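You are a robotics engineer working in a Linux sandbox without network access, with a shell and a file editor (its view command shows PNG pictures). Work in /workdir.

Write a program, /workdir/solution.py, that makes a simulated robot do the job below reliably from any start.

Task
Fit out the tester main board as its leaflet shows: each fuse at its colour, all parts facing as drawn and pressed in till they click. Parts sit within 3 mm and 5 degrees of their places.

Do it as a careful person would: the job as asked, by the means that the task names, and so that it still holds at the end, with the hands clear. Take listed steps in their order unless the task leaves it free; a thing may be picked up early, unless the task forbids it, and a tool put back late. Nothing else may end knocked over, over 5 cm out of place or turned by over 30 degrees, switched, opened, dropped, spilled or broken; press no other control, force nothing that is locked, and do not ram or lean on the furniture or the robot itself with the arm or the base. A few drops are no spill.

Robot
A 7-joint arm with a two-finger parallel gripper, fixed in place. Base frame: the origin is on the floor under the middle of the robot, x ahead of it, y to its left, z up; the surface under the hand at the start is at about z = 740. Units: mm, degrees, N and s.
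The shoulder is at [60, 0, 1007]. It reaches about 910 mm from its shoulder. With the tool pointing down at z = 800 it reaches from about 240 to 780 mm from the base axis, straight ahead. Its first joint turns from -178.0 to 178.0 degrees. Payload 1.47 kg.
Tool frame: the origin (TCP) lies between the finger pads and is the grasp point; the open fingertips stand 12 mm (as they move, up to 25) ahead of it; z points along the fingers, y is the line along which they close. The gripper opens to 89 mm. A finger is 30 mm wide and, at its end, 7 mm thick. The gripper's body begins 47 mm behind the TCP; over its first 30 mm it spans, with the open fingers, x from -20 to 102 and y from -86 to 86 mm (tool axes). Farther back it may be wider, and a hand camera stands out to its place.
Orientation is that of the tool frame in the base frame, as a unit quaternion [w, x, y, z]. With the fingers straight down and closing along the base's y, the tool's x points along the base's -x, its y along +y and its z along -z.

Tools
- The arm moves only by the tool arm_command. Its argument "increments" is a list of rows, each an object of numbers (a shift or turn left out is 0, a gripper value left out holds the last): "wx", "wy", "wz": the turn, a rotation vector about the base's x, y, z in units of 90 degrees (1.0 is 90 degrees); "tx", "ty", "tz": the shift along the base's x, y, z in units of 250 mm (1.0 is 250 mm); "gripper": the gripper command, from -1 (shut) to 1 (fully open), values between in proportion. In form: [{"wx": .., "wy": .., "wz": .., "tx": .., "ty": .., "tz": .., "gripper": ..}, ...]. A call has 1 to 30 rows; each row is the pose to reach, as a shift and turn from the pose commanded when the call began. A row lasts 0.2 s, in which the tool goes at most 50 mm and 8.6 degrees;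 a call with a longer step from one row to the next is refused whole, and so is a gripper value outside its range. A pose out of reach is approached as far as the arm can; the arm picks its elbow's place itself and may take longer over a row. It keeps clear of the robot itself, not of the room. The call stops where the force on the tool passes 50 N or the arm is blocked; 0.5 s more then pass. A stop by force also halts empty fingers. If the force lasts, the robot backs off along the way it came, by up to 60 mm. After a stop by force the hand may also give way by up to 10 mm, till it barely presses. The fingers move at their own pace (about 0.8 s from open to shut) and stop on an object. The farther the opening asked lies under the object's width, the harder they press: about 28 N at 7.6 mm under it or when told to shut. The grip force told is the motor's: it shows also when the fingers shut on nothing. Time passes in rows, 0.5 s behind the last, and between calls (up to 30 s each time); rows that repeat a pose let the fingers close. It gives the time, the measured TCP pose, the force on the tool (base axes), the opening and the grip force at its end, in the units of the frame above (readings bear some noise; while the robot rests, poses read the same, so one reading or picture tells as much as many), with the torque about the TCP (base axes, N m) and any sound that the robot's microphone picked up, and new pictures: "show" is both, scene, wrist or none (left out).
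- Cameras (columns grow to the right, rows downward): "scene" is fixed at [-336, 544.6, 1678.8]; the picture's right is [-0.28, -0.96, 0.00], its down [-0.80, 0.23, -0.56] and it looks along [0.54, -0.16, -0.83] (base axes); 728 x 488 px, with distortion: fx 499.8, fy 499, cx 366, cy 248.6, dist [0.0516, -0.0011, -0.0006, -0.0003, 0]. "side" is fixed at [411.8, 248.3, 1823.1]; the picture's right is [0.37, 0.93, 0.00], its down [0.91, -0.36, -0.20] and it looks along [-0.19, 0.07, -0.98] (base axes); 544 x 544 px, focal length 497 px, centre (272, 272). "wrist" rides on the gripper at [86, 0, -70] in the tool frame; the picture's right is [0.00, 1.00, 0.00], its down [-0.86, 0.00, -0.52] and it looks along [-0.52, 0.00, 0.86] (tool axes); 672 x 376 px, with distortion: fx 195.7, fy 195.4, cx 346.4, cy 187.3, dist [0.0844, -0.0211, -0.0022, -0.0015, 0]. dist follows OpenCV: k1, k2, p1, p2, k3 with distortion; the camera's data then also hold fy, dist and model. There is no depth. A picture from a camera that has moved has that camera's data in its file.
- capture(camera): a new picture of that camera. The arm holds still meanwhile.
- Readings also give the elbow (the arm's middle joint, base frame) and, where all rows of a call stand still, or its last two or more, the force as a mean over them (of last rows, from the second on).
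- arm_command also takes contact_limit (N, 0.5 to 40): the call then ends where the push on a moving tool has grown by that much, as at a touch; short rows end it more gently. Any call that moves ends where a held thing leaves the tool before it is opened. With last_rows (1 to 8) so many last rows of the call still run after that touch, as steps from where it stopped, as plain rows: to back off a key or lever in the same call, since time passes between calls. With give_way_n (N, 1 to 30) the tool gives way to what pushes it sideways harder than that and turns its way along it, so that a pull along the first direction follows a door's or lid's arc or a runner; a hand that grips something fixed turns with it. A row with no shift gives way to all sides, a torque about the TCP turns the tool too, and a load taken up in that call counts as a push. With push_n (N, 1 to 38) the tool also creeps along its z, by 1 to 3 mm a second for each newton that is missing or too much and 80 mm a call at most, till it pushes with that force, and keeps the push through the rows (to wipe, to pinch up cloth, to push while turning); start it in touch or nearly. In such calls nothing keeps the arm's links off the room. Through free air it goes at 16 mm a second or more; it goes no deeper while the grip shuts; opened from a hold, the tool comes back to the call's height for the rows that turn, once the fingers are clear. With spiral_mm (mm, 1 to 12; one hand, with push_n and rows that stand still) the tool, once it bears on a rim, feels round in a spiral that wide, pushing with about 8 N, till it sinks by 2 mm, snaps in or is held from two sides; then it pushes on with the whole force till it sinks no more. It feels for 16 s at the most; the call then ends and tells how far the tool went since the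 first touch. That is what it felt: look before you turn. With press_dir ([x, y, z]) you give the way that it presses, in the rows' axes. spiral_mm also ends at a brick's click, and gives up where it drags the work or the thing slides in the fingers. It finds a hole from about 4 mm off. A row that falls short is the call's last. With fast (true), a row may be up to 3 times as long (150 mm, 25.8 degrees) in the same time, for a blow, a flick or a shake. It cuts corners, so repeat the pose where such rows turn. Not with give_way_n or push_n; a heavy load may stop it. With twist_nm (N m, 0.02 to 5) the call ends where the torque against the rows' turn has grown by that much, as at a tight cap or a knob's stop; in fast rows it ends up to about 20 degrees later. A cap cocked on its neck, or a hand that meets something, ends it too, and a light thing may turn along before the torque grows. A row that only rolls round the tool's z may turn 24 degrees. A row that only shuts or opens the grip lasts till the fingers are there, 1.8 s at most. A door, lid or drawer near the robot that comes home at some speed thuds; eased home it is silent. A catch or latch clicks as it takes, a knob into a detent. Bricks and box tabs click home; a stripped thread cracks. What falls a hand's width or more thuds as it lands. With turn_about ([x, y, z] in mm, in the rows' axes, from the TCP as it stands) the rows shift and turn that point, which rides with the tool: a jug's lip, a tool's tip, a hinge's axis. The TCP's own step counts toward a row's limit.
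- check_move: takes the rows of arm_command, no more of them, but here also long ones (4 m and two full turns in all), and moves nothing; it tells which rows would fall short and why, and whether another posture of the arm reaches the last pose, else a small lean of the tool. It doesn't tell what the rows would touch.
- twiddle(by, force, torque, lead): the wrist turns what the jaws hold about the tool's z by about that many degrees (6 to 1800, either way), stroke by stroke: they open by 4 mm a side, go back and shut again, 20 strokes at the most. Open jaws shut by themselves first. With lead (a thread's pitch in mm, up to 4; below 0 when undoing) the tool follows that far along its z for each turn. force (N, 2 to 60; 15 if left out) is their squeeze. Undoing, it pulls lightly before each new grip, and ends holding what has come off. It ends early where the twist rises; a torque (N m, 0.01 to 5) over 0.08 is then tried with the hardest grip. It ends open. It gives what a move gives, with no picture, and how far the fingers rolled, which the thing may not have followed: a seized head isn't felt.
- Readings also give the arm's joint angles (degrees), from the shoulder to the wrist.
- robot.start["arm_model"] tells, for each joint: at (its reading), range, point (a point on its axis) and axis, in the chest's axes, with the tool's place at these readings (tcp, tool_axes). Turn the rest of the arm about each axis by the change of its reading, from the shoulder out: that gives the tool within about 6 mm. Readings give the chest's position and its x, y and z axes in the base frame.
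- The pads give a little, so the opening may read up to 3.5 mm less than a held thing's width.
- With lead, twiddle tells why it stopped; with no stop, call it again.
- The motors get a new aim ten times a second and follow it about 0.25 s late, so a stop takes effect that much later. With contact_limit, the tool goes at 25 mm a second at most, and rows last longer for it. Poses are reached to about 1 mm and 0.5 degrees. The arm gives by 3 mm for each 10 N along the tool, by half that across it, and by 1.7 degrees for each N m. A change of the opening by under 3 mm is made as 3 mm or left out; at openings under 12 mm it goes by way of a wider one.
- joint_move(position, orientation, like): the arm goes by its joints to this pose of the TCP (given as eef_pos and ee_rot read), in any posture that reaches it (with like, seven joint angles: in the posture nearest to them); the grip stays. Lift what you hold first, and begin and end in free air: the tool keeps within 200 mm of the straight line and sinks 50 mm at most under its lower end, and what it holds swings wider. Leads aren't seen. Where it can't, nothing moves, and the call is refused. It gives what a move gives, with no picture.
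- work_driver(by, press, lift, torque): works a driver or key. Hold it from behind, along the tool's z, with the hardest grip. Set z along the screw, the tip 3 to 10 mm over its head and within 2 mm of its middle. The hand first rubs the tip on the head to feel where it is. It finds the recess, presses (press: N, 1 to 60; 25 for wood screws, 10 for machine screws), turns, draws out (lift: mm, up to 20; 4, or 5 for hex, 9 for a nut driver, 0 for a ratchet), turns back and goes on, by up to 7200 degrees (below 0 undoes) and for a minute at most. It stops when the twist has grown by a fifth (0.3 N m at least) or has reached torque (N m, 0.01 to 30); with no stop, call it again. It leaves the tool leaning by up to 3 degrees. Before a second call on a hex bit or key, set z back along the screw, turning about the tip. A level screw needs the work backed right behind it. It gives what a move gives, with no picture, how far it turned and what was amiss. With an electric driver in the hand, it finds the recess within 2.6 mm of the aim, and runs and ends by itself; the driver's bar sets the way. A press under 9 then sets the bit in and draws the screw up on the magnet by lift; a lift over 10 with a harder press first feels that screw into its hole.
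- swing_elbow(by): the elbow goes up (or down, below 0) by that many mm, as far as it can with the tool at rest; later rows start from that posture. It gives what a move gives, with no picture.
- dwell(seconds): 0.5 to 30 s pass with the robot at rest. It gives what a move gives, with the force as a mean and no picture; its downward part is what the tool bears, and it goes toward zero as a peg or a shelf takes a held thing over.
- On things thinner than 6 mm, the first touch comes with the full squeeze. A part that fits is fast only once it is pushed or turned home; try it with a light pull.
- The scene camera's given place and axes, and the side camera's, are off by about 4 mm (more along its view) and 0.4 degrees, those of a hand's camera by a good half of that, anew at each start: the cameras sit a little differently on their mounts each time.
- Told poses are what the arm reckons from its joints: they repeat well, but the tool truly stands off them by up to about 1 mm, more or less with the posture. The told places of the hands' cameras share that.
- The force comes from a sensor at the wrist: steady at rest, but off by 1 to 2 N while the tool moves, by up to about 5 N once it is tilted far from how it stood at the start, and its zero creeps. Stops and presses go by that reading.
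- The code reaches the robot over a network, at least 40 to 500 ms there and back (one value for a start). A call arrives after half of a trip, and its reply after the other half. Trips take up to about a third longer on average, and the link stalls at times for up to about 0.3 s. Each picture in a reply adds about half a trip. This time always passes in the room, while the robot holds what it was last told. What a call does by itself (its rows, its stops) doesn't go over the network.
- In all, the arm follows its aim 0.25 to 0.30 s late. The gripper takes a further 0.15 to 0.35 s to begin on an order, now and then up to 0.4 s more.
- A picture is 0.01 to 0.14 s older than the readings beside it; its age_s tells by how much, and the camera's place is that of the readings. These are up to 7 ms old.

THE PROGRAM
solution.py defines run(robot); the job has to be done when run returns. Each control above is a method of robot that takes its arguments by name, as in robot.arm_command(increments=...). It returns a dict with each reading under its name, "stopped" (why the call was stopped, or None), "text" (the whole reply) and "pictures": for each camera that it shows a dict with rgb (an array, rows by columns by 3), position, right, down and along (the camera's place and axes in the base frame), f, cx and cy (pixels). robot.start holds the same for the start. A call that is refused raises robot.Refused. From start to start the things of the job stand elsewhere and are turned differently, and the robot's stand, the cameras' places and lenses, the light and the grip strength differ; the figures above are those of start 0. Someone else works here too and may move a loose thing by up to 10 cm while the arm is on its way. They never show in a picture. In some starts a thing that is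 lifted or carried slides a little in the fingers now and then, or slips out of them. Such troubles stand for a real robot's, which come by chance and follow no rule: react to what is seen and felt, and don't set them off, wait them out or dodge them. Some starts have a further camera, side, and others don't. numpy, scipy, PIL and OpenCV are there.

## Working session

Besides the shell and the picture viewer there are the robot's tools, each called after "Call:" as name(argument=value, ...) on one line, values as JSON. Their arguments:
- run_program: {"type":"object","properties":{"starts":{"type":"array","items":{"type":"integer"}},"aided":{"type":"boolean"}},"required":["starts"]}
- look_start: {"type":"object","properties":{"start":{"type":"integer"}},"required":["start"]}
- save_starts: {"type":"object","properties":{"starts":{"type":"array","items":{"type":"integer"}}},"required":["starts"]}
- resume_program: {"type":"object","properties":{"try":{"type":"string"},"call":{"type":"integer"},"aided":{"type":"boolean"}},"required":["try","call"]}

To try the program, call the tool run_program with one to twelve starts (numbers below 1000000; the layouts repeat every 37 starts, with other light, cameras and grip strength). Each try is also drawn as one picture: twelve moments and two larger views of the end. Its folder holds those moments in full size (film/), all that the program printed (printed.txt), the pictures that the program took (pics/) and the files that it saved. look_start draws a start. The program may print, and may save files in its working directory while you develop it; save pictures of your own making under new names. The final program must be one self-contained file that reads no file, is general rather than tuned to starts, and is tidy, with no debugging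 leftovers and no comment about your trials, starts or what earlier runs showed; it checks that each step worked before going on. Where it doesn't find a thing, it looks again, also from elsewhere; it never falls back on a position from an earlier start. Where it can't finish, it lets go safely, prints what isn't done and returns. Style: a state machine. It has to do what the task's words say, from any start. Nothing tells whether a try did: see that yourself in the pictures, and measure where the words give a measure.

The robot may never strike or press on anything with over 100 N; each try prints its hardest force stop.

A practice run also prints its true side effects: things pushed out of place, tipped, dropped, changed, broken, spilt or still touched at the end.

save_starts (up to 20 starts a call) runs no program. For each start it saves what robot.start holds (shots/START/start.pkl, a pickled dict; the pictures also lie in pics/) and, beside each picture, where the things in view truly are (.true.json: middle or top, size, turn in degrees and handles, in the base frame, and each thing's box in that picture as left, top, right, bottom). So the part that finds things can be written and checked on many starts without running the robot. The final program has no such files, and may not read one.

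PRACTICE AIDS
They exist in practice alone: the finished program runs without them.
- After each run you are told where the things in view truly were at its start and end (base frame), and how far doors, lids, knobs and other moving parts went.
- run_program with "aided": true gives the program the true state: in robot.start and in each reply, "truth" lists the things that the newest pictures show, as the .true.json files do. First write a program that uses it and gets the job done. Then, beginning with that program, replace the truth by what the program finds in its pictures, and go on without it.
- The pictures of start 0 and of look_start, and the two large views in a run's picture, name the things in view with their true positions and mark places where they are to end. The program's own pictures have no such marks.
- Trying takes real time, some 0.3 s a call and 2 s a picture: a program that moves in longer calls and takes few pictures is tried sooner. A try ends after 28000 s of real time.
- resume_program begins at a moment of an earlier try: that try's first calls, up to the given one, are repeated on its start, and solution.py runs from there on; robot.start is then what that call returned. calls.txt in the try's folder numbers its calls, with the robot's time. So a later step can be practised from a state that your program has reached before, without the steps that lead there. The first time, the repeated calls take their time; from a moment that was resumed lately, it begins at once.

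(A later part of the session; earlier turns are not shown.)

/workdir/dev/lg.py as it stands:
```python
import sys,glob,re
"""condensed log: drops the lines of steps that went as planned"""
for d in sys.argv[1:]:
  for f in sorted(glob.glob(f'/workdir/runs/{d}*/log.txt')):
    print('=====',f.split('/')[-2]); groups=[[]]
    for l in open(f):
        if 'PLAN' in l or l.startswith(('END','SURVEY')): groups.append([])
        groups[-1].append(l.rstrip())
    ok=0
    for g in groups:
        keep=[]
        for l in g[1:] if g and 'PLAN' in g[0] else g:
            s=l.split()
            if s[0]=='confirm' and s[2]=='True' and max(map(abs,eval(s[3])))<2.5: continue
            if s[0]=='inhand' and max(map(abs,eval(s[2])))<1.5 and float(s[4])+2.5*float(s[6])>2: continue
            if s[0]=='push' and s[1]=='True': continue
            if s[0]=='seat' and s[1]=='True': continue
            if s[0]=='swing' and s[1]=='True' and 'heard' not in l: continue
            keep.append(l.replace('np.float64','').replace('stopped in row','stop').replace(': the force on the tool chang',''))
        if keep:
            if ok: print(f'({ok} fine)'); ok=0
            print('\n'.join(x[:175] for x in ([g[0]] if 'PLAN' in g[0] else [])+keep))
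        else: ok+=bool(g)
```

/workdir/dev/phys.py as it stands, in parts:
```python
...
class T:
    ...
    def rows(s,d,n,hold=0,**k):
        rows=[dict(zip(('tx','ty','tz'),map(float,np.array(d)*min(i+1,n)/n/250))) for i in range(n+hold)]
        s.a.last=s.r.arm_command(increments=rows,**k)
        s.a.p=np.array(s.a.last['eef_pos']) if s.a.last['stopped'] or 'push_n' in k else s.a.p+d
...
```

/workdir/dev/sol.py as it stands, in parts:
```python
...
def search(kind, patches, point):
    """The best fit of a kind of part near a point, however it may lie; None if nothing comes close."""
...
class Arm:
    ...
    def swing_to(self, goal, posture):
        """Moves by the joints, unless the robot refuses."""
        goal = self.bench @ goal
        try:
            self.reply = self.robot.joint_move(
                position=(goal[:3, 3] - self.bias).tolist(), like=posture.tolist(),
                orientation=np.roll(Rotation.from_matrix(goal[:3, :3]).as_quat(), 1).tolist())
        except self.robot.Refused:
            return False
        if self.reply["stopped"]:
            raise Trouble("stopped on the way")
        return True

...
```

Call:
run_program(starts=[3,5,7,8])

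```text
start 3: the program ran to its end; ended at 3415 s after 2280 calls; force stops 0; side effects: none; picture: runs/015_start3/film.png
truly, at the start (base frame, mm): load module middle [627.0, 173.0, 754.0], turned 14.0 degrees; load module middle [523.0, 194.0, 754.0], turned -160.0 degrees; load module middle [525.0, 426.0, 768.0], turned -74.0 degrees; load module middle [418.0, 281.0, 754.0], turned 118.0 degrees; blue relay middle [241.0, 519.0, 751.0], turned 127.0 degrees; blue relay middle [122.0, 653.0, 751.0], turned -11.0 degrees; blue relay middle [526.0, 515.0, 757.0], turned 47.0 degrees; blue relay middle [98.0, 564.0, 751.0], turned -44.0 degrees; green blade fuse middle [277.0, 451.0, 744.0], turned -37.0 degrees; red blade fuse middle [170.0, 495.0, 744.0], turned -130.0 degrees; yellow blade fuse middle [321.0, 591.0, 748.0], turned 66.0 degrees; orange blade fuse middle [177.0, 570.0, 758.0], turned -137.0 degrees; green terminal block middle [709.0, 293.0, 747.0], turned 134.0 degrees; green terminal block middle [504.0, 348.0, 761.0], turned -45.0 degrees; green terminal block middle [477.0, 288.0, 749.0], turned -162.0 degrees; green terminal block middle [761.0, 306.0, 747.0], turned -165.0 degrees
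truly, at the end (base frame, mm): load module middle [439.0, 541.0, 770.0], turned -45.0 degrees; load module middle [518.0, 462.0, 770.0], turned -45.0 degrees; load module middle [399.0, 581.0, 770.0], turned -45.0 degrees; load module middle [478.0, 501.0, 770.0], turned -44.0 degrees; blue relay middle [491.0, 434.0, 778.0], turned -45.0 degrees; blue relay middle [372.0, 553.0, 778.0], turned -45.0 degrees; blue relay middle [452.0, 474.0, 778.0], turned -45.0 degrees; blue relay middle [412.0, 514.0, 778.0], turned -45.0 degrees; green blade fuse middle [344.0, 526.0, 773.0], turned 135.0 degrees; red blade fuse middle [384.0, 486.0, 773.0], turned 135.0 degrees; yellow blade fuse middle [423.0, 447.0, 773.0], turned 135.0 degrees; orange blade fuse middle [463.0, 407.0, 773.0], turned 135.0 degrees; green terminal block middle [436.0, 380.0, 771.0], turned -44.0 degrees; green terminal block middle [357.0, 459.0, 771.0], turned -45.0 degrees; green terminal block middle [317.0, 499.0, 771.0], turned -45.0 degrees; green terminal block middle [397.0, 419.0, 771.0], turned -45.0 degrees
pick: the relay did not come up
pick: the fingers missed the relay
Not fitted: 1 controller

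start 5: the program ran to its end; ended at 1594 s after 1047 calls; force stops 0; side effects: none; picture: runs/015_start5/film.png
truly, at the start (base frame, mm): load module middle [572.0, 131.0, 754.0], turned -112.0 degrees; load module middle [629.0, 239.0, 756.0], turned 117.0 degrees; load module middle [468.0, 188.0, 754.0], turned 134.0 degrees; load module middle [479.0, 329.0, 752.0], turned 51.0 degrees; blue relay middle [274.0, 385.0, 751.0], turned 161.0 degrees; blue relay middle [223.0, 578.0, 753.0], turned 138.0 degrees; blue relay middle [204.0, 778.0, 751.0], turned -48.0 degrees; blue relay middle [289.0, 427.0, 765.0], turned -96.0 degrees; green blade fuse middle [170.0, 584.0, 765.0], turned -45.0 degrees; red blade fuse middle [151.0, 656.0, 765.0], turned -45.0 degrees; yellow blade fuse middle [313.0, 642.0, 744.0], turned -56.0 degrees; orange blade fuse middle [170.0, 799.0, 744.0], turned -140.0 degrees; green terminal block middle [358.0, 234.0, 747.0], turned -14.0 degrees; green terminal block middle [362.0, 350.0, 761.0], turned -56.0 degrees; green terminal block middle [612.0, 383.0, 747.0], turned 48.0 degrees; green terminal block middle [531.0, 163.0, 747.0], turned 13.0 degrees
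truly, at the end (base frame, mm): load module middle [328.0, 581.0, 770.0], turned -46.0 degrees; load module middle [447.0, 462.0, 770.0], turned -45.0 degrees; load module middle [368.0, 541.0, 770.0], turned -45.0 degrees; load module middle [408.0, 502.0, 770.0], turned -45.0 degrees; blue relay middle [341.0, 514.0, 778.0], turned -45.0 degrees; blue relay middle [420.0, 434.0, 778.0], turned -45.0 degrees; blue relay middle [381.0, 474.0, 778.0], turned -45.0 degrees; blue relay middle [301.0, 554.0, 778.0], turned -45.0 degrees; green blade fuse middle [273.0, 526.0, 773.0], turned 135.0 degrees; red blade fuse middle [313.0, 486.0, 773.0], turned 135.0 degrees; yellow blade fuse middle [313.0, 642.0, 744.0], turned -56.0 degrees; orange blade fuse middle [393.0, 406.0, 773.0], turned 135.0 degrees; green terminal block middle [286.0, 459.0, 771.0], turned -45.0 degrees; green terminal block middle [247.0, 499.0, 771.0], turned -45.0 degrees; green terminal block middle [612.0, 383.0, 747.0], turned 48.0 degrees; green terminal block middle [326.0, 419.0, 771.0], turned -45.0 degrees
carry: stopped on the way
carry: stopped while lifting
pick: the fingers missed the green fuse
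carry: there is no way to carry the red fuse
align: the controller does not show in the fingers
Not fitted: 1 yellow fuse, 1 terminal block

start 7: the program ran to its end; ended at 2480 s after 1531 calls; force stops 4, the hardest at 50 N; side effects: none; picture: runs/015_start7/film.png
truly, at the start (base frame, mm): load module middle [556.0, 337.0, 752.0], turned 135.0 degrees; load module middle [482.0, 98.0, 754.0], turned 88.0 degrees; load module middle [721.0, 250.0, 754.0], turned -129.0 degrees; load module middle [486.0, 213.0, 756.0], turned -169.0 degrees; blue relay middle [306.0, 633.0, 751.0], turned -138.0 degrees; blue relay middle [393.0, 212.0, 751.0], turned -144.0 degrees; blue relay middle [52.0, 516.0, 751.0], turned -41.0 degrees; blue relay middle [179.0, 640.0, 751.0], turned 126.0 degrees; green blade fuse middle [195.0, 367.0, 744.0], turned 146.0 degrees; red blade fuse middle [169.0, 549.0, 765.0], turned 51.0 degrees; yellow blade fuse middle [290.0, 475.0, 750.0], turned 32.0 degrees; orange blade fuse middle [158.0, 612.0, 744.0], turned 7.0 degrees; green terminal block middle [563.0, 272.0, 747.0], turned -54.0 degrees; green terminal block middle [657.0, 283.0, 747.0], turned 55.0 degrees; green terminal block middle [370.0, 251.0, 755.0], turned 46.0 degrees; green terminal block middle [649.0, 68.0, 747.0], turned -161.0 degrees
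truly, at the end (base frame, mm): load module middle [443.0, 396.0, 770.0], turned -45.0 degrees; load module middle [404.0, 435.0, 770.0], turned -43.0 degrees; load module middle [365.0, 474.0, 770.0], turned -45.0 degrees; load module middle [483.0, 355.0, 770.0], turned -45.0 degrees; blue relay middle [455.0, 328.0, 778.0], turned -45.0 degrees; blue relay middle [240.0, 321.0, 751.0], turned 34.0 degrees; blue relay middle [377.0, 405.0, 779.0], turned -45.0 degrees; blue relay middle [416.0, 368.0, 778.0], turned -45.0 degrees; green blade fuse middle [309.0, 420.0, 773.0], turned 135.0 degrees; red blade fuse middle [215.0, 534.0, 771.0], turned -65.0 degrees; yellow blade fuse middle [388.0, 340.0, 773.0], turned 135.0 degrees; orange blade fuse middle [428.0, 300.0, 773.0], turned 135.0 degrees; green terminal block middle [563.0, 272.0, 747.0], turned -54.0 degrees; green terminal block middle [657.0, 283.0, 747.0], turned 55.0 degrees; green terminal block middle [370.0, 251.0, 755.0], turned 46.0 degrees; green terminal block middle [649.0, 68.0, 747.0], turned -161.0 degrees
carry: stopped on the way
set_down: something is in the way of the load module
carry: stopped while lifting
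carry: stopped while lifting
carry: stopped while lifting
carry: stopped while lifting
carry: stopped while lifting
carry: stopped while lifting
carry: stopped on the way
carry: stopped on the way
carry: stopped on the way
carry: stopped on the way
carry: stopped on the way
carry: stopped on the way
carry: stopped on the way
carry: stopped on the way
carry: stopped on the way
carry: stopped on the way
carry: stopped on the way
carry: stopped on the way
pick: the fingers missed the green fuse
pick: the fingers met something on their way to the red fuse
carry: stopped on the way
carry: stopped while lifting
pick: the red fuse did not come up
set_down: something is in the way of the red fuse
Not fitted: 1 red fuse, 4 terminal block, 1 controller

start 8: the program ran to its end; ended at 1590 s after 1021 calls; force stops 0; side effects: none; picture: runs/015_start8/film.png
truly, at the start (base frame, mm): load module middle [605.0, 274.0, 754.0], turned 71.0 degrees; load module middle [341.0, 170.0, 754.0], turned -109.0 degrees; load module middle [277.0, 160.0, 752.0], turned 177.0 degrees; load module middle [538.0, 100.0, 754.0], turned -121.0 degrees; blue relay middle [55.0, 676.0, 751.0], turned -114.0 degrees; blue relay middle [8.0, 620.0, 751.0], turned 113.0 degrees; blue relay middle [154.0, 732.0, 751.0], turned 86.0 degrees; blue relay middle [-22.0, 475.0, 751.0], turned -86.0 degrees; green blade fuse middle [2.0, 445.0, 744.0], turned 52.0 degrees; red blade fuse middle [80.0, 585.0, 765.0], turned -45.0 degrees; yellow blade fuse middle [166.0, 362.0, 744.0], turned -40.0 degrees; orange blade fuse middle [-44.0, 524.0, 744.0], turned -145.0 degrees; green terminal block middle [584.0, 159.0, 747.0], turned -112.0 degrees; green terminal block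 middle [374.0, 348.0, 763.0], turned 45.0 degrees; green terminal block middle [427.0, 294.0, 750.0], turned -159.0 degrees; green terminal block middle [567.0, 316.0, 747.0], turned -41.0 degrees
truly, at the end (base frame, mm): load module middle [298.0, 471.0, 770.0], turned -45.0 degrees; load module middle [337.0, 431.0, 770.0], turned -45.0 degrees; load module middle [258.0, 510.0, 770.0], turned -45.0 degrees; load module middle [377.0, 391.0, 770.0], turned -46.0 degrees; blue relay middle [270.0, 443.0, 778.0], turned -45.0 degrees; blue relay middle [231.0, 483.0, 778.0], turned -45.0 degrees; blue relay middle [350.0, 365.0, 778.0], turned -45.0 degrees; blue relay middle [310.0, 404.0, 778.0], turned -45.0 degrees; green blade fuse middle [203.0, 455.0, 773.0], turned 135.0 degrees; red blade fuse middle [242.0, 415.0, 773.0], turned -45.0 degrees; yellow blade fuse middle [282.0, 376.0, 773.0], turned 135.0 degrees; orange blade fuse middle [322.0, 336.0, 773.0], turned 135.0 degrees; green terminal block middle [216.0, 388.0, 771.0], turned -45.0 degrees; green terminal block middle [176.0, 428.0, 771.0], turned -45.0 degrees; green terminal block middle [295.0, 309.0, 771.0], turned -45.0 degrees; green terminal block middle [255.0, 349.0, 771.0], turned -45.0 degrees
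carry: stopped on the way
carry: stopped on the way
carry: stopped while lifting
carry: stopped on the way
carry: stopped on the way
All parts are fitted.
```

```bash
cd /workdir && python3 dev/lg.py 015_start3 | cut -c1-150 | awk 'NR<=75'; python3 dev/lg.py 015_start3 | wc -l
```

```text
===== 015_start3
SURVEY 19 parts 17 cpu34 missing [] mount [-1.1,1.6,-3,-0,-0.2,-0.2]
(3 fine)
[156s] PLAN load module [117,-141,-1] up[0.0,-0.0,1.0] x h10 +14 -20>-23 s2.6 IN 4 cpu2 q 2.49 l 1072
  inhand 27 [0.2,0.7,0.2,-0,-0,-0] c 0.11 e 0.54 a 899 w 30.00 [1.4,0.8,1.1,1.2]
(1 fine)
[217s] PLAN relay [-356,-87,-3] up[0.0,1.0,-0.0] x h15 +14 -38>52 s-0.4 park[-45,-130]up[0,0,1] cpu2 q 4.03 l 310
  ease left 1.55 [0.3,1.1,1.1] F [0,-0.3,-1.2]
(1 fine)
[257s] PLAN relay [-47,-131,7] up[0.0,0.0,1.0] x h18 +14 0>0 s4.6 IN -108 cpu2
  inhand 34 [-0.5,0.1,5.9,-0,3.5,0] c 2.54 e 0.54 a 1061 w 28.10 [2.4,2.3,3.7]
  replan relay [-47,-131,7] up[0.0,0.0,1.0] x h18 +14 -3>-3 s4.6 IN -108
  push False off [-0.6,0.6] from [0.5,0.4,10] to [-0.1,0.5,1.8,0.1,-0.1,-0.2] 5s []
  push False off [-0.6,0.6] from [0.9,-3.3,12.6] to [0.9,-3,12.2,2.3,2.7,90] 4s []
  EXAMINE [-108,19,23.5] [36, 37, 38] cpu0 dropped []
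    [-0.6,0.8,3.3,-0.7,5.7,179] relay [-109,20.6,26.8] [-0,0.1,1] q 3.83 l 121
[301s] PLAN relay [-109,21,27] up[-0.0,0.1,1.0] x h18 +14 -4>0 s3.7 IN -108 cpu1
  !! stop 3: the held thing left the tool; the commanded pose is now the measured one [] [-109,22.9,83] w 0.00 F [-0.2,-0.1,-0.4] [61,44,-1,74,1,66,14
  TROUBLE the relay did not come up [-109,22.9,83] w 0.00 stop 3: the held thing left the tool; the commanded pose is now the measured one [61,44,-1,7
  !! stop 1: the held thing left the tool; the commanded pose is now the measured one [] [-109,22.9,88] w 0.00 F [-0.2,0,-0.3] [61,43,-1,74,1,66,14]
  EXAMINE [-109,22.9,0] [40, 41, 42] cpu1 dropped []
    new relay [-110,24.9,25.7] [-0,-0.9,0.4] q 3.48 l 189
[318s] PLAN relay [-110,25,26] up[-0.0,-0.9,0.4] x h19 +14 -12>53 s0.9 park[-45,-130]up[0,0,1] cpu1 q 3.48 l 189
  inhand 44 [-3.9,0.8,-0.3,-0,5.7,-0] c 2.65 e 0.52 a 574 w 28.10 [1.5,1.4,2.7,2.7]
  replan relay [-110,25,26] up[-0.0,-0.9,0.4] x h19 +14 -18>47 s1.3 park[-355,-125]up[0,0,1]
[347s] PLAN relay [-355,-125,7] up[0.0,0.0,1.0] x h18 +14 0>0 s4.7 IN -108 cpu2
  inhand 47 [2.7,-0.3,2.2,0,2.3,0] c 2.59 e 0.46 a 1052 w 28.10 [2.7,2.7,3.5]
  push False off [-0.9,0.2] from [-0.5,0.3,10.3] to [-0.4,-0.7,5.9,-0.1,0.1,-0.1] 5s []
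  SPIRAL True off [-0.9,0.2] from [-0.4,-0.7,5.9] to [1.7,-3.9,-2.2,3.1,1.6,-0.3] 8s ['ch: [-1.0, -3.9, -6.7]', 'heard: snap']  it sank and bears agai
(1 fine)
[410s] PLAN relay [-355,-125,7] up[0.0,0.0,1.0] x h18 +14 0>0 s4.5 IN -52 cpu2
  confirm 50 True [-2.2,-2.6,0.2] q [3.5,4.7] a 992
(1 fine)
[446s] PLAN relay [28,101,2] up[-0.5,0.9,-0.0] z h8 +14 29>-30 s-4.0 park[69,-124]up[-1,0,0] cpu1 q 3.49 l 163
  EXAMINE [28,101,2.5] [53, 54, 55] cpu2 dropped []
    [0.1,-0.1,-0.1,1.9,-0.2,-0.6] relay [28.2,101,2.4] [-0.5,0.9,-0] q 3.65 l 231
[454s] PLAN relay [28,101,2] up[-0.5,0.9,-0.0] z h8 +14 31>-30 s-4.2 park[69,-124]up[-1,0,0] cpu1 q 3.65 l 231
  inhand 57 [1.6,-0.2,1.3,0,0,0] c 2.44 e 0.44 a 1082 w 33.90 [3.4,2.6,3.5]
(1 fine)
[516s] PLAN relay [-177,-98,-3] up[-0.0,1.0,-0.0] SKEW x h7 +14 -23>-23 s-6.1 park[-45,-143]up[0,1,0] cpu2 q 4.04 l 366
  TROUBLE the fingers missed the relay [-165,-83,33] w 0.00  [58,37,4,96,21,59,52]
  !! stop 4: the held thing left the tool; the commanded pose is now the measured one [] [-165,-86,48] w 0.00 F [0,-0.3,-0.2] [58,35,4,96,21,61,53]
  EXAMINE [-165,-83,0] [61, 62, 63] cpu3 dropped []
    [-2.8,-9.1,0,-0,-0,2.7] relay [-181,-106,-3.2] [-0,1,-0] q 4.11 l 356
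(3 fine)
[623s] PLAN orange fuse [-257,-107,4] up[0.0,0.8,0.6] x h8 +14 -21>30 s1.7 IN 60 cpu2 q 4.00 l 344
  inhand 71 [-0.3,-0.2,-0.2,-0,-0,-0] c 1.17 e 0.25 a 246 w 29.20 [1.1,1.1,1.8]
  push False off [-0.1,0.1] from [0.5,-0.1,14.4] to [-1,1.3,9,0,0.2,-0.2] 6s []
  push False off [-0.1,0.1] from [0.5,17.7,18.2] to [0.5,18.3,1.3,-23.4,-23.5,88] 4s []
  EXAMINE [60,-20,19.1] [72, 73, 74] cpu1 dropped []
    [-1,6.3,0.4,-87,-0.8,0.8] orange fuse [59,-9.4,15.3] [-0,1,0.1] q 4.39 l 2850
(1 fine)
[693s] PLAN orange fuse [80,-130,-11] up[0.0,1.0,0.1] x h8 +14 57>-30 s-1.1 IN 60 cpu0
  push False off [0.9,0.7] from [-0.1,-0.1,14.5] to [-0,-0.8,8.9,-0.1,0.3,-0.2] 6s []
  push False off [0.9,0.7] from [-0.3,21.6,24.6] to [-0.8,21.9,7.4,-23.5,23.5,-88] 4s []
  EXAMINE [60,-20,19.1] [79, 80, 81] cpu1 dropped [('orange fuse', [59.0, -15.0, 24.0], (1.1))]
    new orange fuse [60,-7.1,24] [-0,0.8,0.6] q 4.10 l 1186
(2 fine)
[790s] PLAN orange fuse [80,-130,-11] up[0.0,1.0,0.1] x h7 +14 49>-37 s-2.3 IN 60 cpu2
  inhand 87 [0.2,0.4,0.2,0,0,0] c 0.52 e 0.54 a 816 w 29.20 [2,2,2.1]
  push False off [-0.2,0.6] from [-0,-0,14.7] to [-0.2,1.9,4.6,0.2,0.1,-0.1] 6s []
  ease left 1.65 [-0.8,-0.5,1.3] F [-0.3,0.5,2.1]
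  push False off [-0.2,0.6] from [-0.9,23.2,28] to [-0.4,23.3,26.3,-29.6,-29.4,87] 5s []
  EXAMINE [60,-20,19.1] [88, 89, 90] cpu1 dropped []
    [-0.1,0.3,4.3,0.5,0.2,0.2] orange fuse [60,-19.8,23.3] [0,-0,1] q 2.97 l 1703
(2 fine)
[892s] PLAN green fuse [-155,-125,-11] up[0.0,-1.0,0.1] x h7 +14 57>-30 s-2.4 IN -108 cpu1
  push False off [-0.2,0.2] from [0.3,0.1,14.5] to [-0.3,1.8,3.2,0.4,0.2,0.2] 6s []
  push False off [-0.2,0.2] from [-0.8,22.2,23.4] to [0.5,22.3,23,-23.4,23.8,-88] 4s []
  EXAMINE [-108,-20,19.1] [97, 98, 99] cpu3 dropped [('green fuse', [-109.0, -20.0, 23.0], (2.5))]
    new green fuse [-109,-19.8,23.1] [0,0,1] q 2.80 l 1299
(11 fine)
SURVEY 19 parts 17 cpu9 missing [] mount [-1.1,1.6,-3,-0,-0.2,-0.2]
(3 fine)
SURVEY 19 parts 17 cpu8 missing [] mount [-1.1,1.6,-3,-0,-0.2,-0.2]
310
```

```bash
cd /workdir && cat > dev/pu.py <<'E'
import sys,glob,re
rows=[]
for d in sys.argv[1:]:
  for f in sorted(glob.glob(f'/workdir/runs/{d}*/log.txt')):
    st=f.split('/')[-2].split('start')[1]
    for l in open(f):
        m=re.search(r'(?:PLAN|replan) (.*?) \[.* ([xyz]) h(\d+) \+\d+ -?\d+>(-?\d+) ',l)
        if m: cur=(m[1].split()[-1][:5],m[2],m[3],m[4]); rows.append([st,cur,''])
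        s=l.split()
        if s and s[0] in('push','SPIRAL'):
            to=eval(s[7])
            if abs(to[5])>45: rows[-1][2]+=' press'+s[1][0]
            else: rows[-1][2]+=f" {s[0][0]}{s[1][0]}{'!' if 'force on the tool' in l else ''}({to[0]},{to[1]},{to[2]})"
for k in ('modul','relay','fuse','block','contr'):
    print(k)
    for st,c,t in rows:
        if c[0]==k and t: print(' ',st,*c[1:],t)
E
python3 dev/pu.py 015
```

```text
modul
  3 x 15 8  pT(-1,-0.3,1)
  3 x 15 8  pT!(-0.1,0.3,0.3)
  3 x 10 -23  pT(0.1,0.4,0)
  3 x 14 8  pT(0.2,0,0)
  5 x 15 8  pF!(-0.2,-0.2,6.3) ST(0.2,-1.5,0.1)
  5 x 15 8  pT(0,0.1,0.7)
  5 x 15 8  pT(-0.2,-0.2,0.5)
  5 y 7 53  pT(-0.7,0.1,-0.7)
  7 x 15 8  pT!(0,-0.8,-0.6)
  7 x 15 8  pT!(0,-0.1,-0.3)
  7 x 15 8  pT(-0.3,-0.5,0.2)
  7 x 15 8  pT(-0.8,0.1,1.1)
  8 x 15 8  pT(-0.2,-0.7,0.1)
  8 x 15 8  pT(-0.2,-0.6,0.1)
  8 x 11 0  pT(-0.1,-0.1,0.1)
  8 x 15 8  pT(-0.2,-0.7,0.1)
relay
  3 x 18 -3  pF(-0.1,0.5,1.8) pressF
  3 x 18 0  pF(-0.4,-0.7,5.9) ST(1.7,-3.9,-2.2)
  3 x 18 0  pT(-0.2,-0.2,0.3)
  3 y 17 -30  pT(-0.4,0.3,0.8)
  3 x 18 -8  pT(0.6,0.2,0.2)
  5 x 18 -8  pT(-0.2,-0.3,-0.5)
  5 x 18 -8  pT(-0.1,0.3,0.8)
  5 x 18 -8  pT(0,-0.1,-0.1)
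  5 x 18 -8  pT(-0.1,0.2,0.1)
  7 x 18 -8  pT(0,0.1,-0.1)
  7 x 18 -8  pT(0.2,-0.3,-0.2)
  7 x 17 -30  pT(0.9,0,0.3)
  7 x 18 -8  pT(0.2,0,0)
  8 x 18 1  pF!(-1,1.9,6) SF(0.3,1.2,1.4) pressF
  8 x 18 0  pT(0,0.9,0.2)
  8 x 18 -8  pT(-0.2,0.1,-0.2)
  8 x 18 0  pT!(-0.2,0.2,0.1)
  8 x 18 -10  pF(-0.1,0.3,-1) pressF
fuse
  3 x 8 30  pF(-1,1.3,9) pressF
  3 x 8 -30  pF(0,-0.8,8.9) pressF
  3 x 7 -37  pF(-0.2,1.9,4.6) pressF
  3 x 12 0  pT(0,0,-0.4)
  3 x 7 -30  pF(-0.3,1.8,3.2) pressF
  3 x 12 0  pT(-0.5,0.4,0)
  3 x 8 -30  pT(-0.2,1,-0.7)
  3 x 7 -37  pT(-0.4,0.7,-0.8)
  5 x 12 0  pF!(0,2,8.6) pressF
  5 x 7 60  pF!(-0.1,2.5,2.8) pressF
  5 x 12 0  pT(0,0.1,0.4)
  5 x 7 -30  pT(0.1,1.1,-0.6)
  5 x 8 -30  pT(-0.1,0.6,-0.6)
  7 x 8 -30  pT(-0.4,1,-0.1)
  7 x 7 -30  pF!(-0.2,2.3,1.5) pressF
  7 x 12 0  pT(0.1,0,-0.1)
  7 x 8 -30  pT(0.2,2,-0.3)
  8 x 12 0  pF!(-0.1,1.2,2.5) pressF
  8 x 12 0  pT(-0.5,0.7,0.9)
  8 x 6 -38  pF(-0.2,1.4,1) pressF
  8 x 10 0  pT(-0.2,1.3,0.4)
  8 x 7 -45  pT(-0.7,1.4,-2)
  8 x 6 -45  pF(0.1,2.3,2.1) pressF
  8 x 10 0  pT(0.1,0.8,-0.4)
block
  3 x 16 0  pT!(0.6,1.1,1.4)
  3 x 16 2  pF(0.2,-0.1,1.1) pressT
  3 x 16 0  pT(0.6,0.8,1.6)
  3 x 16 0  pT!(0.8,1,1.4)
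  5 x 15 -8  pT(-0.1,1.5,1.5)
  5 x 15 -8  pT!(-0.3,1,1.2)
  5 x 10 -37  pT(0.1,0.1,0.8)
  8 x 16 0  pT!(-0.3,0.9,0.9)
  8 x 16 0  pT!(-0.1,0.4,1.3)
  8 x 15 -8  pT!(0.4,0.8,1.4)
  8 x 16 0  pT!(0,1,1.5)
contr
  5 x 13 0  pF!(-0.1,-0.2,6.7) ST(-0.3,-0.9,0.4)
  8 y 8 0  pF!(1.4,0.7,1.6) pT(9.7,0.3,12.4)
```

```bash
cd /workdir && for s in 5 7 8; do grep -B2 -A5 "push False" runs/015_start$s/log.txt | grep -v "confirm\|^--" | cut -c1-135 | sed 's/ off \[[^]]*\]//' ; done | head -70
```

```text
  inhand 32 [-0.2,-0.3,-0.1,0,0,0] c 1.45 e 0.68 a 904 w 30.00 [3,2.1,3.1]
  push False from [0.5,-0.2,9.6] to [-0.2,-0.2,6.3,-0.1,-0,0.1] 4s [] : the force on the tool changed b
  SPIRAL True from [-0.2,-0.2,6.3] to [0.2,-1.5,0.1,2,0.1,-1.2] 11s ['ch: [-0.6, -1.4, -6.0]', 'heard: snap']  it sank a
[214s] PLAN load module [-155,-125,2] up[-1.0,0.0,-0.1] y h5 +14 56>-38 s-1.9 park[-155,-125]up[0,0,1] cpu2
[223s] PLAN load module [-151,-123,2] up[-1.0,0.0,-0.1] y h5 +14 56>-38 s-1.8 park[-155,-125]up[0,0,1] cpu2
  inhand 78 [0,0.3,0,0,0,0] c 1.19 e 0.64 a 685 w 29.20 [2.9,2.9,3]
  push False from [1.1,0.2,15.3] to [-0,2,8.6,0.1,-0.4,0.1] 4s [] : the force on the tool changed b
  push False from [0.2,0.5,21.5] to [-0,0.2,6.7,0.1,-0.5,90] 4s [] 
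  EXAMINE [-52,-20,19.1] [79, 80, 81] cpu1 dropped [('red fuse', [-56.0, -18.0, 21.0], np.float64(-0.2))]
    new red fuse [-59,-8.8,14.9] [0,-0.7,-0.7] q 3.12 l 985
[738s] PLAN green fuse [-156,-124,-11] up[0.0,1.0,0.1] x h11 +14 -3>-3 s-0.6 park[-157,-121]up[0,1,0] cpu3 q 4.06 l 3264
  inhand 83 [-0.3,-0.1,-0.3,0,0,0] c 1.54 e 0.65 a 744 w 29.20 [3.4,3.4,3.4]
  inhand 87 [-0.4,0,-0.3,0,0,0] c 1.53 e 0.39 a 384 w 29.20 [1.9,2,1.5]
  push False from [-0.2,-0.2,14.7] to [-0.1,2.5,2.8,1.8,0.3,-0.4] 5s [] : the force on the tool changed b
  push False from [0.7,26.2,30] to [0.4,25.7,30,-47,47,-81] 5s [] 
  EXAMINE [-108,-20,19.1] [88, 89, 90] cpu1 dropped []
    [-0.9,0.1,4.6,1,-0.2,-0] green fuse [-109,-19.9,23.6] [-0,-0,1] q 3.01 l 1590
    [-0.5,0.1,-0,0.1,-0,-0.4] red fuse [-59,-8.6,14.9] [0,-0.7,-0.7] q 2.79 l 1073
[833s] PLAN green fuse [-109,-20,24] up[-0.0,-0.0,1.0] x h12 +14 1>0 s3.8 IN -108 cpu1
  inhand 211 [-0.2,-0.4,-0.2,0,0,0] c 2.11 e 0.66 a 979 w 24.00 [3.3,1.9,3.4,2.9]
  push False from [-0.4,-0.4,9] to [-0.1,-0.2,6.7,-0.1,0.1,0.1] 3s [] : the force on the tool changed b
  SPIRAL True from [-0.1,-0.2,6.7] to [-0.3,-0.9,0.4,-1.3,-0,0.3] 18s ['ch: [-0.5, -0.5, -6.1]', 'heard: snap']  it sank 
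  seat True controller [0,-0.9,0.5,-1.8,-0.1,0.1] q 3.48 rev 0.56
  seat True terminal block [0.1,1,0.4,0.6,0.2,-0.3] q 3.26 rev 0.86
  seat True terminal block [0.1,1.2,0.6,1.1,-0.4,0.3] q 3.17 rev 0.85
  seat True terminal block [-0.1,1.3,0.8,1.5,-0.2,0.2] q 3.15 rev 0.87
  inhand 299 [-0.2,-0.2,-0.2,0,-0,-0] c 0.95 e 0.69 a 807 w 29.00 [2.9,2.9,2.7,2.7]
  push False from [-0.1,-0,15.1] to [-0.2,2.3,1.5,0.9,-0.5,-0] 5s [] : the force on the tool changed b
  push False from [0.4,21.9,23.4] to [-0,22.5,23.3,-23.4,-23.6,88] 4s [] 
  EXAMINE [60,-20,19.1] [300, 301, 302] cpu1 dropped []
    [-0.5,0.2,4.1,0.5,-0.3,0.3] orange fuse [60,-19.9,23.1] [0,0,1] q 3.29 l 1596
[1893s] PLAN orange fuse [60,-20,23] up[0.0,0.0,1.0] x h12 +14 1>0 s3.8 IN 60 cpu1
  inhand 304 [0.1,-0.1,0.1,0,0,0] c 1.73 e 0.52 a 691 w 29.00 [3.2,3.2,3.5]
  replan relay [-155,-124,7] up[0.0,0.0,1.0] x h18 +14 1>1 s4.4 IN -108
  inhand 52 [0.1,-0.1,0.1,0,0,0] c 2.58 e 0.54 a 1029 w 28.10 [3.7,3.7,3]
  push False from [-0.2,0.3,9.2] to [-1,1.9,6,0.3,0.3,0.1] 4s [] : the force on the tool changed b
  SPIRAL False from [-1,1.9,6] to [0.3,1.2,1.4,0.5,0.8,-0.5] 17s ['uch: [0.9, -1.0, -3.2]'] 
  push False from [-0.2,0.6,9] to [-1,1.7,8.1,-0.6,-1,90] 4s [] 
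  EXAMINE [-108,19,23.5] [53, 54, 55] cpu1 dropped []
    [-0.2,0.8,3.2,-3.2,0.3,0.3] relay [-108,20.6,26.6] [-0,-0.1,1] q 3.72 l 40
[464s] PLAN relay [-108,21,27] up[-0.0,-0.1,1.0] x h18 +14 -3>0 s4.8 IN -108 cpu1
  inhand 57 [-0.4,-0,-0.3,0,0,0] c 2.33 e 0.42 a 1062 w 28.10 [3.2,3.1,2.9,3.4]
  replan relay [-153,-123,7] up[0.0,0.0,1.0] x h18 +14 -10>-10 s4.5 IN 60
  inhand 112 [-0,-0.1,-0,0,0,0] c 2.35 e 0.47 a 1099 w 28.10 [3.4,3.2,3.5]
  push False from [0.1,0.1,10.2] to [-0.1,0.3,-1,0.4,0.2,0.1] 5s ['heard: snap'] 
  push False from [0.5,-6.1,14.4] to [0.2,-5.4,11.7,7.4,8,90] 4s [] 
[893s] PLAN yellow fuse [-69,-112,-11] up[-0.0,-1.0,0.1] x h9 +14 4>4 s-1.0 park[-157,-121]up[0,-1,0] cpu1 q 3.79 l 2990
  inhand 114 [0.3,0.2,0.2,0,0,0] c 1.26 e 0.66 a 785 w 29.00 [3.2,3.2,3.2]
[917s] PLAN red fuse [-287,-14,10] up[0.0,-0.0,1.0] x h12 +14 0>0 s3.7 IN -52 cpu2 q 3.62 l 1934
  inhand 116 [0,0.1,0,0,0,0] c 1.01 e 0.40 a 693 w 29.00 [2.1,2.1,2.3]
  push False from [-0,0,14.4] to [-0.1,1.2,2.5,0.3,-0.2,0.1] 5s [] : the force on the tool changed b
  push False from [0.2,0.1,21.5] to [0.6,-0.7,21.3,0,-0.1,90] 4s [] 
  EXAMINE [-52,-20,19.1] [117, 118, 119] cpu0 dropped []
    [-0.5,0.1,3.5,1,-0,-0.2] red fuse [-53,-20,22.6] [-0,-0,1] q 2.87 l 1294
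[962s] PLAN red fuse [-53,-20,23] up[-0.0,-0.0,1.0] x h12 +14 1>0 s3.8 IN -52 cpu1
  inhand 121 [-0,0.1,-0,0,0,0] c 1.19 e 0.36 a 692 w 29.00 [2.2,2.2,2.6]
  inhand 133 [0.1,0.3,0.1,0,0,0] c 0.86 e 0.56 a 815 w 29.00 [2.5,2.5,2.8]
  push False from [0.8,0.3,14.9] to [-0.2,1.4,1,0.6,0.1,0.2] 6s [] 
  push False from [-0.2,23.9,22.1] to [-0.3,23.6,21.6,-29.6,29.8,-86] 4s [] 
  EXAMINE [4,-20,19.1] [134, 135, 136] cpu0 dropped []
    [-0.4,0.3,4.3,0.4,0.1,-0.9] yellow fuse [3.6,-19.7,23.3] [-0,0,1] q 3.30 l 1363
[1149s] PLAN yellow fuse [4,-20,23] up[-0.0,0.0,1.0] x h10 +14 0>0 s3.5 IN 4 cpu1
  inhand 138 [0.2,0.2,0.1,0,0,0] c 1.94 e 0.44 a 685 w 29.00 [3.2,3.2,3.4]
  swing False [43,-6,9,152,-159,11,-15] [108,52,13,66,-39,95,142] []
  inhand 144 [0.2,0.5,0.2,-0,-0,-0] c 1.31 e 0.60 a 823 w 29.00 [3.2,3.2,3.4]
  push False from [0.5,0,14.3] to [0.1,2.3,2.1,0.5,0.1,-0] 6s [] 
  push False from [0.7,25.3,26.2] to [0.6,29.1,25.8,-34,35,-85] 4s [] : the force on the tool changed b
  EXAMINE [60,-20,19.1] [145, 146, 147] cpu1 dropped []
    [-0,0,4.2,0.1,-0.1,-1] orange fuse [60,-20,23.3] [0,0,1] q 2.99 l 1234
[1282s] PLAN orange fuse [60,-20,23] up[0.0,0.0,1.0] x h10 +14 0>0 s3.6 IN 60 cpu1
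```

```bash
cd /workdir && awk '$2>915 && $2<962' runs/015_start8/calls.txt | tr '\n' ';' | sed 's/ s / /g; s/arm_command/ac/g; s/joint_move/jm/g'; ls runs/015_start8/pics | wc -l; cat dev/phys.py | head -40
```

```text
584 916.2 ac;585 917.2 ac;586 920.3 ac;587 922.0 jm;588 922.2 capture;589 923.6 ac;590 925.3 ac;591 926.7 ac;592 928.0 ac;593 929.0 ac;594 931.3 jm;595 931.5 capture;596 933.0 ac;597 935.0 ac;598 935.9 ac;599 940.6 ac;600 942.4 ac;601 943.8 ac;602 944.6 ac;603 946.1 ac;604 948.7 jm;605 949.8 ac;606 953.4 ac;607 954.2 ac;608 955.5 ac;609 957.3 ac;610 958.6 jm;611 958.7 capture;612 960.3 jm;613 960.5 capture;350
from mot import *
np.set_printoptions(precision=2,suppress=True)
Z=np.array([0,0,1.])
def tip(w): return 12+np.sqrt(55**2-(w/2-8.9)**2)-42.04
def gcmd(w): return float(np.clip(w/44.4-1,-1,1))
class T:
    def __init__(s,robot,board):
        s.a=Arm(robot); s.k=Kin(robot.start); s.r=robot; s.B=Rz(board[3]); s.O=np.array(board[:3]); s.log=[]
    def shot(s,tag):
        r=s.a.move(show='wrist',hold=1); c=r['pictures']['wrist']
        s.log.append(dict(tag=tag,p=r['eef_pos'],q=r['ee_rot'],w=r['grip_width'],pic=c)); pickle.dump(s.log,open('log.pkl','wb'))
        return c['position']-s.a.R@[85.5,0,-70.35]
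    def hover(s,p,R,grip=None):
        s.a.move([*s.a.p[:2],max(s.a.p[2],p[2],860)])
        assert jmove(s.a,s.k,[*p[:2],max(p[2],860)],R,minz=830); s.a.p=np.array(s.a.last['eef_pos']); s.a.move(p,grip=grip,hold=2)
        s.off=s.shot('hover')-s.a.p; print('off',s.off,np.array(s.a.last['eef_pos'])-s.a.p,s.a.last['joint angles'])
    def go(s,p,**k): return s.a.move(np.array(p)-s.off,**k)
    def show(s,tag):
        r=s.a.last; extra=[l for l in r['text'].split('\n') if l.split(':')[0] not in ('time','mean force','eef_pos','ee_rot','contact_force','torque','grip_width','grasp_force','joint angles','elbow','chest position','chest axes') and not l.startswith('joints allow')]
        print(tag,s.B.T@(np.array(r['eef_pos'])-s.O),'F',s.B.T@r['contact_force'],'w',r['grip_width'],r['grasp_force'],'t',r['time'],extra)
    def rows(s,d,n,hold=0,**k):
        rows=[dict(zip(('tx','ty','tz'),map(float,np.array(d)*min(i+1,n)/n/250))) for i in range(n+hold)]
        s.a.last=s.r.arm_command(increments=rows,**k)
        s.a.p=np.array(s.a.last['eef_pos']) if s.a.last['stopped'] or 'push_n' in k else s.a.p+d
def exact(t,p,n=3):
    a=t.a
    for i in range(n):
        e=np.array(p)-t.off-a.last['eef_pos']
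        if np.linalg.norm(e[:2])<.25 and abs(e[2])<.6: break
        t.rows(e,int(np.linalg.norm(e)/20)+1,hold=1); t.show('  ex')
    a.p=np.array(a.last['eef_pos'])
```

```bash
cd /workdir && cat > solution.py <<'E'
import numpy as np
def run(robot):
    p0=np.array(robot.start['eef_pos']); c,s=np.cos(np.radians(45)),np.sin(np.radians(45)); B=np.array([[c,-s,0],[s,c,0],[0,0,1]])
    def show(t,r):
        ex=[l[:110] for l in r['text'].split('\n') if l.split(':')[0] not in ('time','mean force','eef_pos','ee_rot','contact_force','torque','grip_width','grasp_force','joint angles','elbow','chest position','chest axes') and not l.startswith('joints allow')]
        print(t,(B@(r['eef_pos']-p0)).round(1),(B@r['contact_force']).round(0),r['grip_width'],r['grasp_force'],round(r['time'],1),ex)
    show('s',robot.start)
    for i in range(14):
        r=robot.arm_command(increments=[{'tz':-1/250},{'tz':-2/250},{'tz':-2/250}]); show(i,r)
        if r['stopped'] or r['contact_force'][2]>42 or 'snap' in r['text']: break
E
```

```text
(no output)
```

Call:
resume_program(try="015_start8", call=598)

```text
start 8: the program ran to its end; ended at 948 s after 10 calls; force stops 0; side effects: tb fuse1 is still touched; picture: runs/016_start8/film.png
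truly, at the start (base frame, mm): load module middle [605.0, 274.0, 754.0], turned 71.0 degrees; load module middle [341.0, 170.0, 754.0], turned -109.0 degrees; load module middle [277.0, 160.0, 752.0], turned 177.0 degrees; load module middle [538.0, 100.0, 754.0], turned -121.0 degrees; blue relay middle [55.0, 676.0, 751.0], turned -114.0 degrees; blue relay middle [8.0, 620.0, 751.0], turned 113.0 degrees; blue relay middle [154.0, 732.0, 751.0], turned 86.0 degrees; blue relay middle [-22.0, 475.0, 751.0], turned -86.0 degrees; green blade fuse middle [2.0, 445.0, 744.0], turned 52.0 degrees; red blade fuse middle [80.0, 585.0, 765.0], turned -45.0 degrees; yellow blade fuse middle [166.0, 362.0, 744.0], turned -40.0 degrees; orange blade fuse middle [-44.0, 524.0, 744.0], turned -145.0 degrees; green terminal block middle [584.0, 159.0, 747.0], turned -112.0 degrees; green terminal block middle [374.0, 348.0, 763.0], turned 45.0 degrees; green terminal block middle [427.0, 294.0, 750.0], turned -159.0 degrees; green terminal block middle [567.0, 316.0, 747.0], turned -41.0 degrees
truly, at the end (base frame, mm): load module middle [298.0, 471.0, 770.0], turned -45.0 degrees; load module middle [337.0, 431.0, 770.0], turned -45.0 degrees; load module middle [258.0, 510.0, 770.0], turned -45.0 degrees; load module middle [377.0, 391.0, 770.0], turned -46.0 degrees; blue relay middle [270.0, 443.0, 778.0], turned -45.0 degrees; blue relay middle [231.0, 483.0, 778.0], turned -45.0 degrees; blue relay middle [350.0, 365.0, 778.0], turned -45.0 degrees; blue relay middle [310.0, 404.0, 778.0], turned -45.0 degrees; green blade fuse middle [2.0, 445.0, 744.0], turned 52.0 degrees; red blade fuse middle [242.0, 416.0, 773.0], turned -45.0 degrees; yellow blade fuse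 middle [96.0, 414.0, 744.0], turned -15.0 degrees; orange blade fuse middle [-44.0, 524.0, 744.0], turned -145.0 degrees; green terminal block middle [596.0, 153.0, 747.0], turned -135.0 degrees; green terminal block middle [439.0, 71.0, 754.0], turned -15.0 degrees; green terminal block middle [427.0, 294.0, 750.0], turned -159.0 degrees; green terminal block middle [567.0, 316.0, 747.0], turned -41.0 degrees
s [0. 0. 0.] [0. 0. 0.] 29.0 28.4 935.9 []
0 [-0.  -0.1 -1.2] [0. 0. 0.] 29.0 28.0 937.1 []
1 [ 0.1 -0.1 -3.2] [ 0. -0.  2.] 29.0 27.5 938.4 []
2 [ 0.1 -0.1 -3.3] [ 1. -2.  5.] 29.0 28.0 939.6 []
3 [-0.  -0.4 -5.4] [ 1. -2.  5.] 29.0 28.0 940.9 []
4 [-0.  -0.6 -8.2] [ 0. -3.  5.] 29.0 27.9 942.2 []
5 [-0.  -0.6 -8.2] [ 1. -4.  8.] 29.0 27.8 943.5 []
6 [-0.1 -0.4 -9.4] [ 2. -5. 10.] 29.0 27.4 944.7 []
7 [ -0.1  -0.4 -10.1] [ 2. -6. 13.] 29.0 27.8 946.0 []
8 [ -0.1  -0.2 -10.6] [ 3. -7. 16.] 29.0 27.8 947.2 []
9 [ -0.3  -0.3 -14.7] [ 2. -5. 12.] 29.0 27.4 948.4 ['heard: snap']
```

Call:
resume_program(try="015_start8", call=605)

```text
start 8: the program ran to its end; ended at 965 s after 12 calls; force stops 0; side effects: tb fuse1 is still touched; picture: runs/017_start8/film.png
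truly, at the start (base frame, mm): load module middle [605.0, 274.0, 754.0], turned 71.0 degrees; load module middle [341.0, 170.0, 754.0], turned -109.0 degrees; load module middle [277.0, 160.0, 752.0], turned 177.0 degrees; load module middle [538.0, 100.0, 754.0], turned -121.0 degrees; blue relay middle [55.0, 676.0, 751.0], turned -114.0 degrees; blue relay middle [8.0, 620.0, 751.0], turned 113.0 degrees; blue relay middle [154.0, 732.0, 751.0], turned 86.0 degrees; blue relay middle [-22.0, 475.0, 751.0], turned -86.0 degrees; green blade fuse middle [2.0, 445.0, 744.0], turned 52.0 degrees; red blade fuse middle [80.0, 585.0, 765.0], turned -45.0 degrees; yellow blade fuse middle [166.0, 362.0, 744.0], turned -40.0 degrees; orange blade fuse middle [-44.0, 524.0, 744.0], turned -145.0 degrees; green terminal block middle [584.0, 159.0, 747.0], turned -112.0 degrees; green terminal block middle [374.0, 348.0, 763.0], turned 45.0 degrees; green terminal block middle [427.0, 294.0, 750.0], turned -159.0 degrees; green terminal block middle [567.0, 316.0, 747.0], turned -41.0 degrees
truly, at the end (base frame, mm): load module middle [298.0, 471.0, 770.0], turned -45.0 degrees; load module middle [337.0, 431.0, 770.0], turned -45.0 degrees; load module middle [258.0, 510.0, 770.0], turned -45.0 degrees; load module middle [377.0, 391.0, 770.0], turned -46.0 degrees; blue relay middle [270.0, 443.0, 778.0], turned -45.0 degrees; blue relay middle [231.0, 483.0, 778.0], turned -45.0 degrees; blue relay middle [350.0, 365.0, 778.0], turned -45.0 degrees; blue relay middle [310.0, 404.0, 778.0], turned -45.0 degrees; green blade fuse middle [2.0, 445.0, 744.0], turned 52.0 degrees; red blade fuse middle [243.0, 417.0, 776.0], turned -45.0 degrees; yellow blade fuse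 middle [96.0, 414.0, 744.0], turned -15.0 degrees; orange blade fuse middle [-44.0, 524.0, 744.0], turned -145.0 degrees; green terminal block middle [596.0, 153.0, 747.0], turned -135.0 degrees; green terminal block middle [439.0, 71.0, 754.0], turned -15.0 degrees; green terminal block middle [427.0, 294.0, 750.0], turned -159.0 degrees; green terminal block middle [567.0, 316.0, 747.0], turned -41.0 degrees
s [0. 0. 0.] [0. 0. 1.] 0.0 22.5 949.8 []
0 [-0.   0.6 -0.1] [ 1. -0.  5.] 0.0 21.5 951.0 []
1 [-0.   0.6 -0.1] [ 1. -0.  8.] 0.0 22.0 952.3 []
2 [-0.   1.6 -0.4] [ 1. -1. 11.] 0.0 21.7 953.6 []
3 [ 0.   2.1 -0.5] [ 3. -2. 15.] 0.0 22.4 954.9 []
4 [-0.1  2.2 -0.6] [ 2. -4. 19.] 0.0 22.1 956.1 []
5 [-0.1  2.5 -0.4] [ 3. -5. 23.] 0.0 22.3 957.5 []
6 [-0.1  2.7 -0.5] [ 3. -6. 25.] 0.0 21.8 958.7 []
7 [-0.1  3.  -0.6] [ 4. -8. 29.] 0.0 22.6 960.0 []
8 [-0.3  3.  -0.7] [ 6. -9. 33.] 0.0 22.3 961.2 []
9 [-0.3  3.4 -0.9] [  6. -10.  37.] 0.0 21.5 962.4 []
10 [-0.3  3.7 -1. ] [  6. -12.  40.] 0.0 21.8 963.7 []
11 [-0.4  3.7 -1.2] [  6. -14.  44.] 0.0 21.8 964.9 []
```

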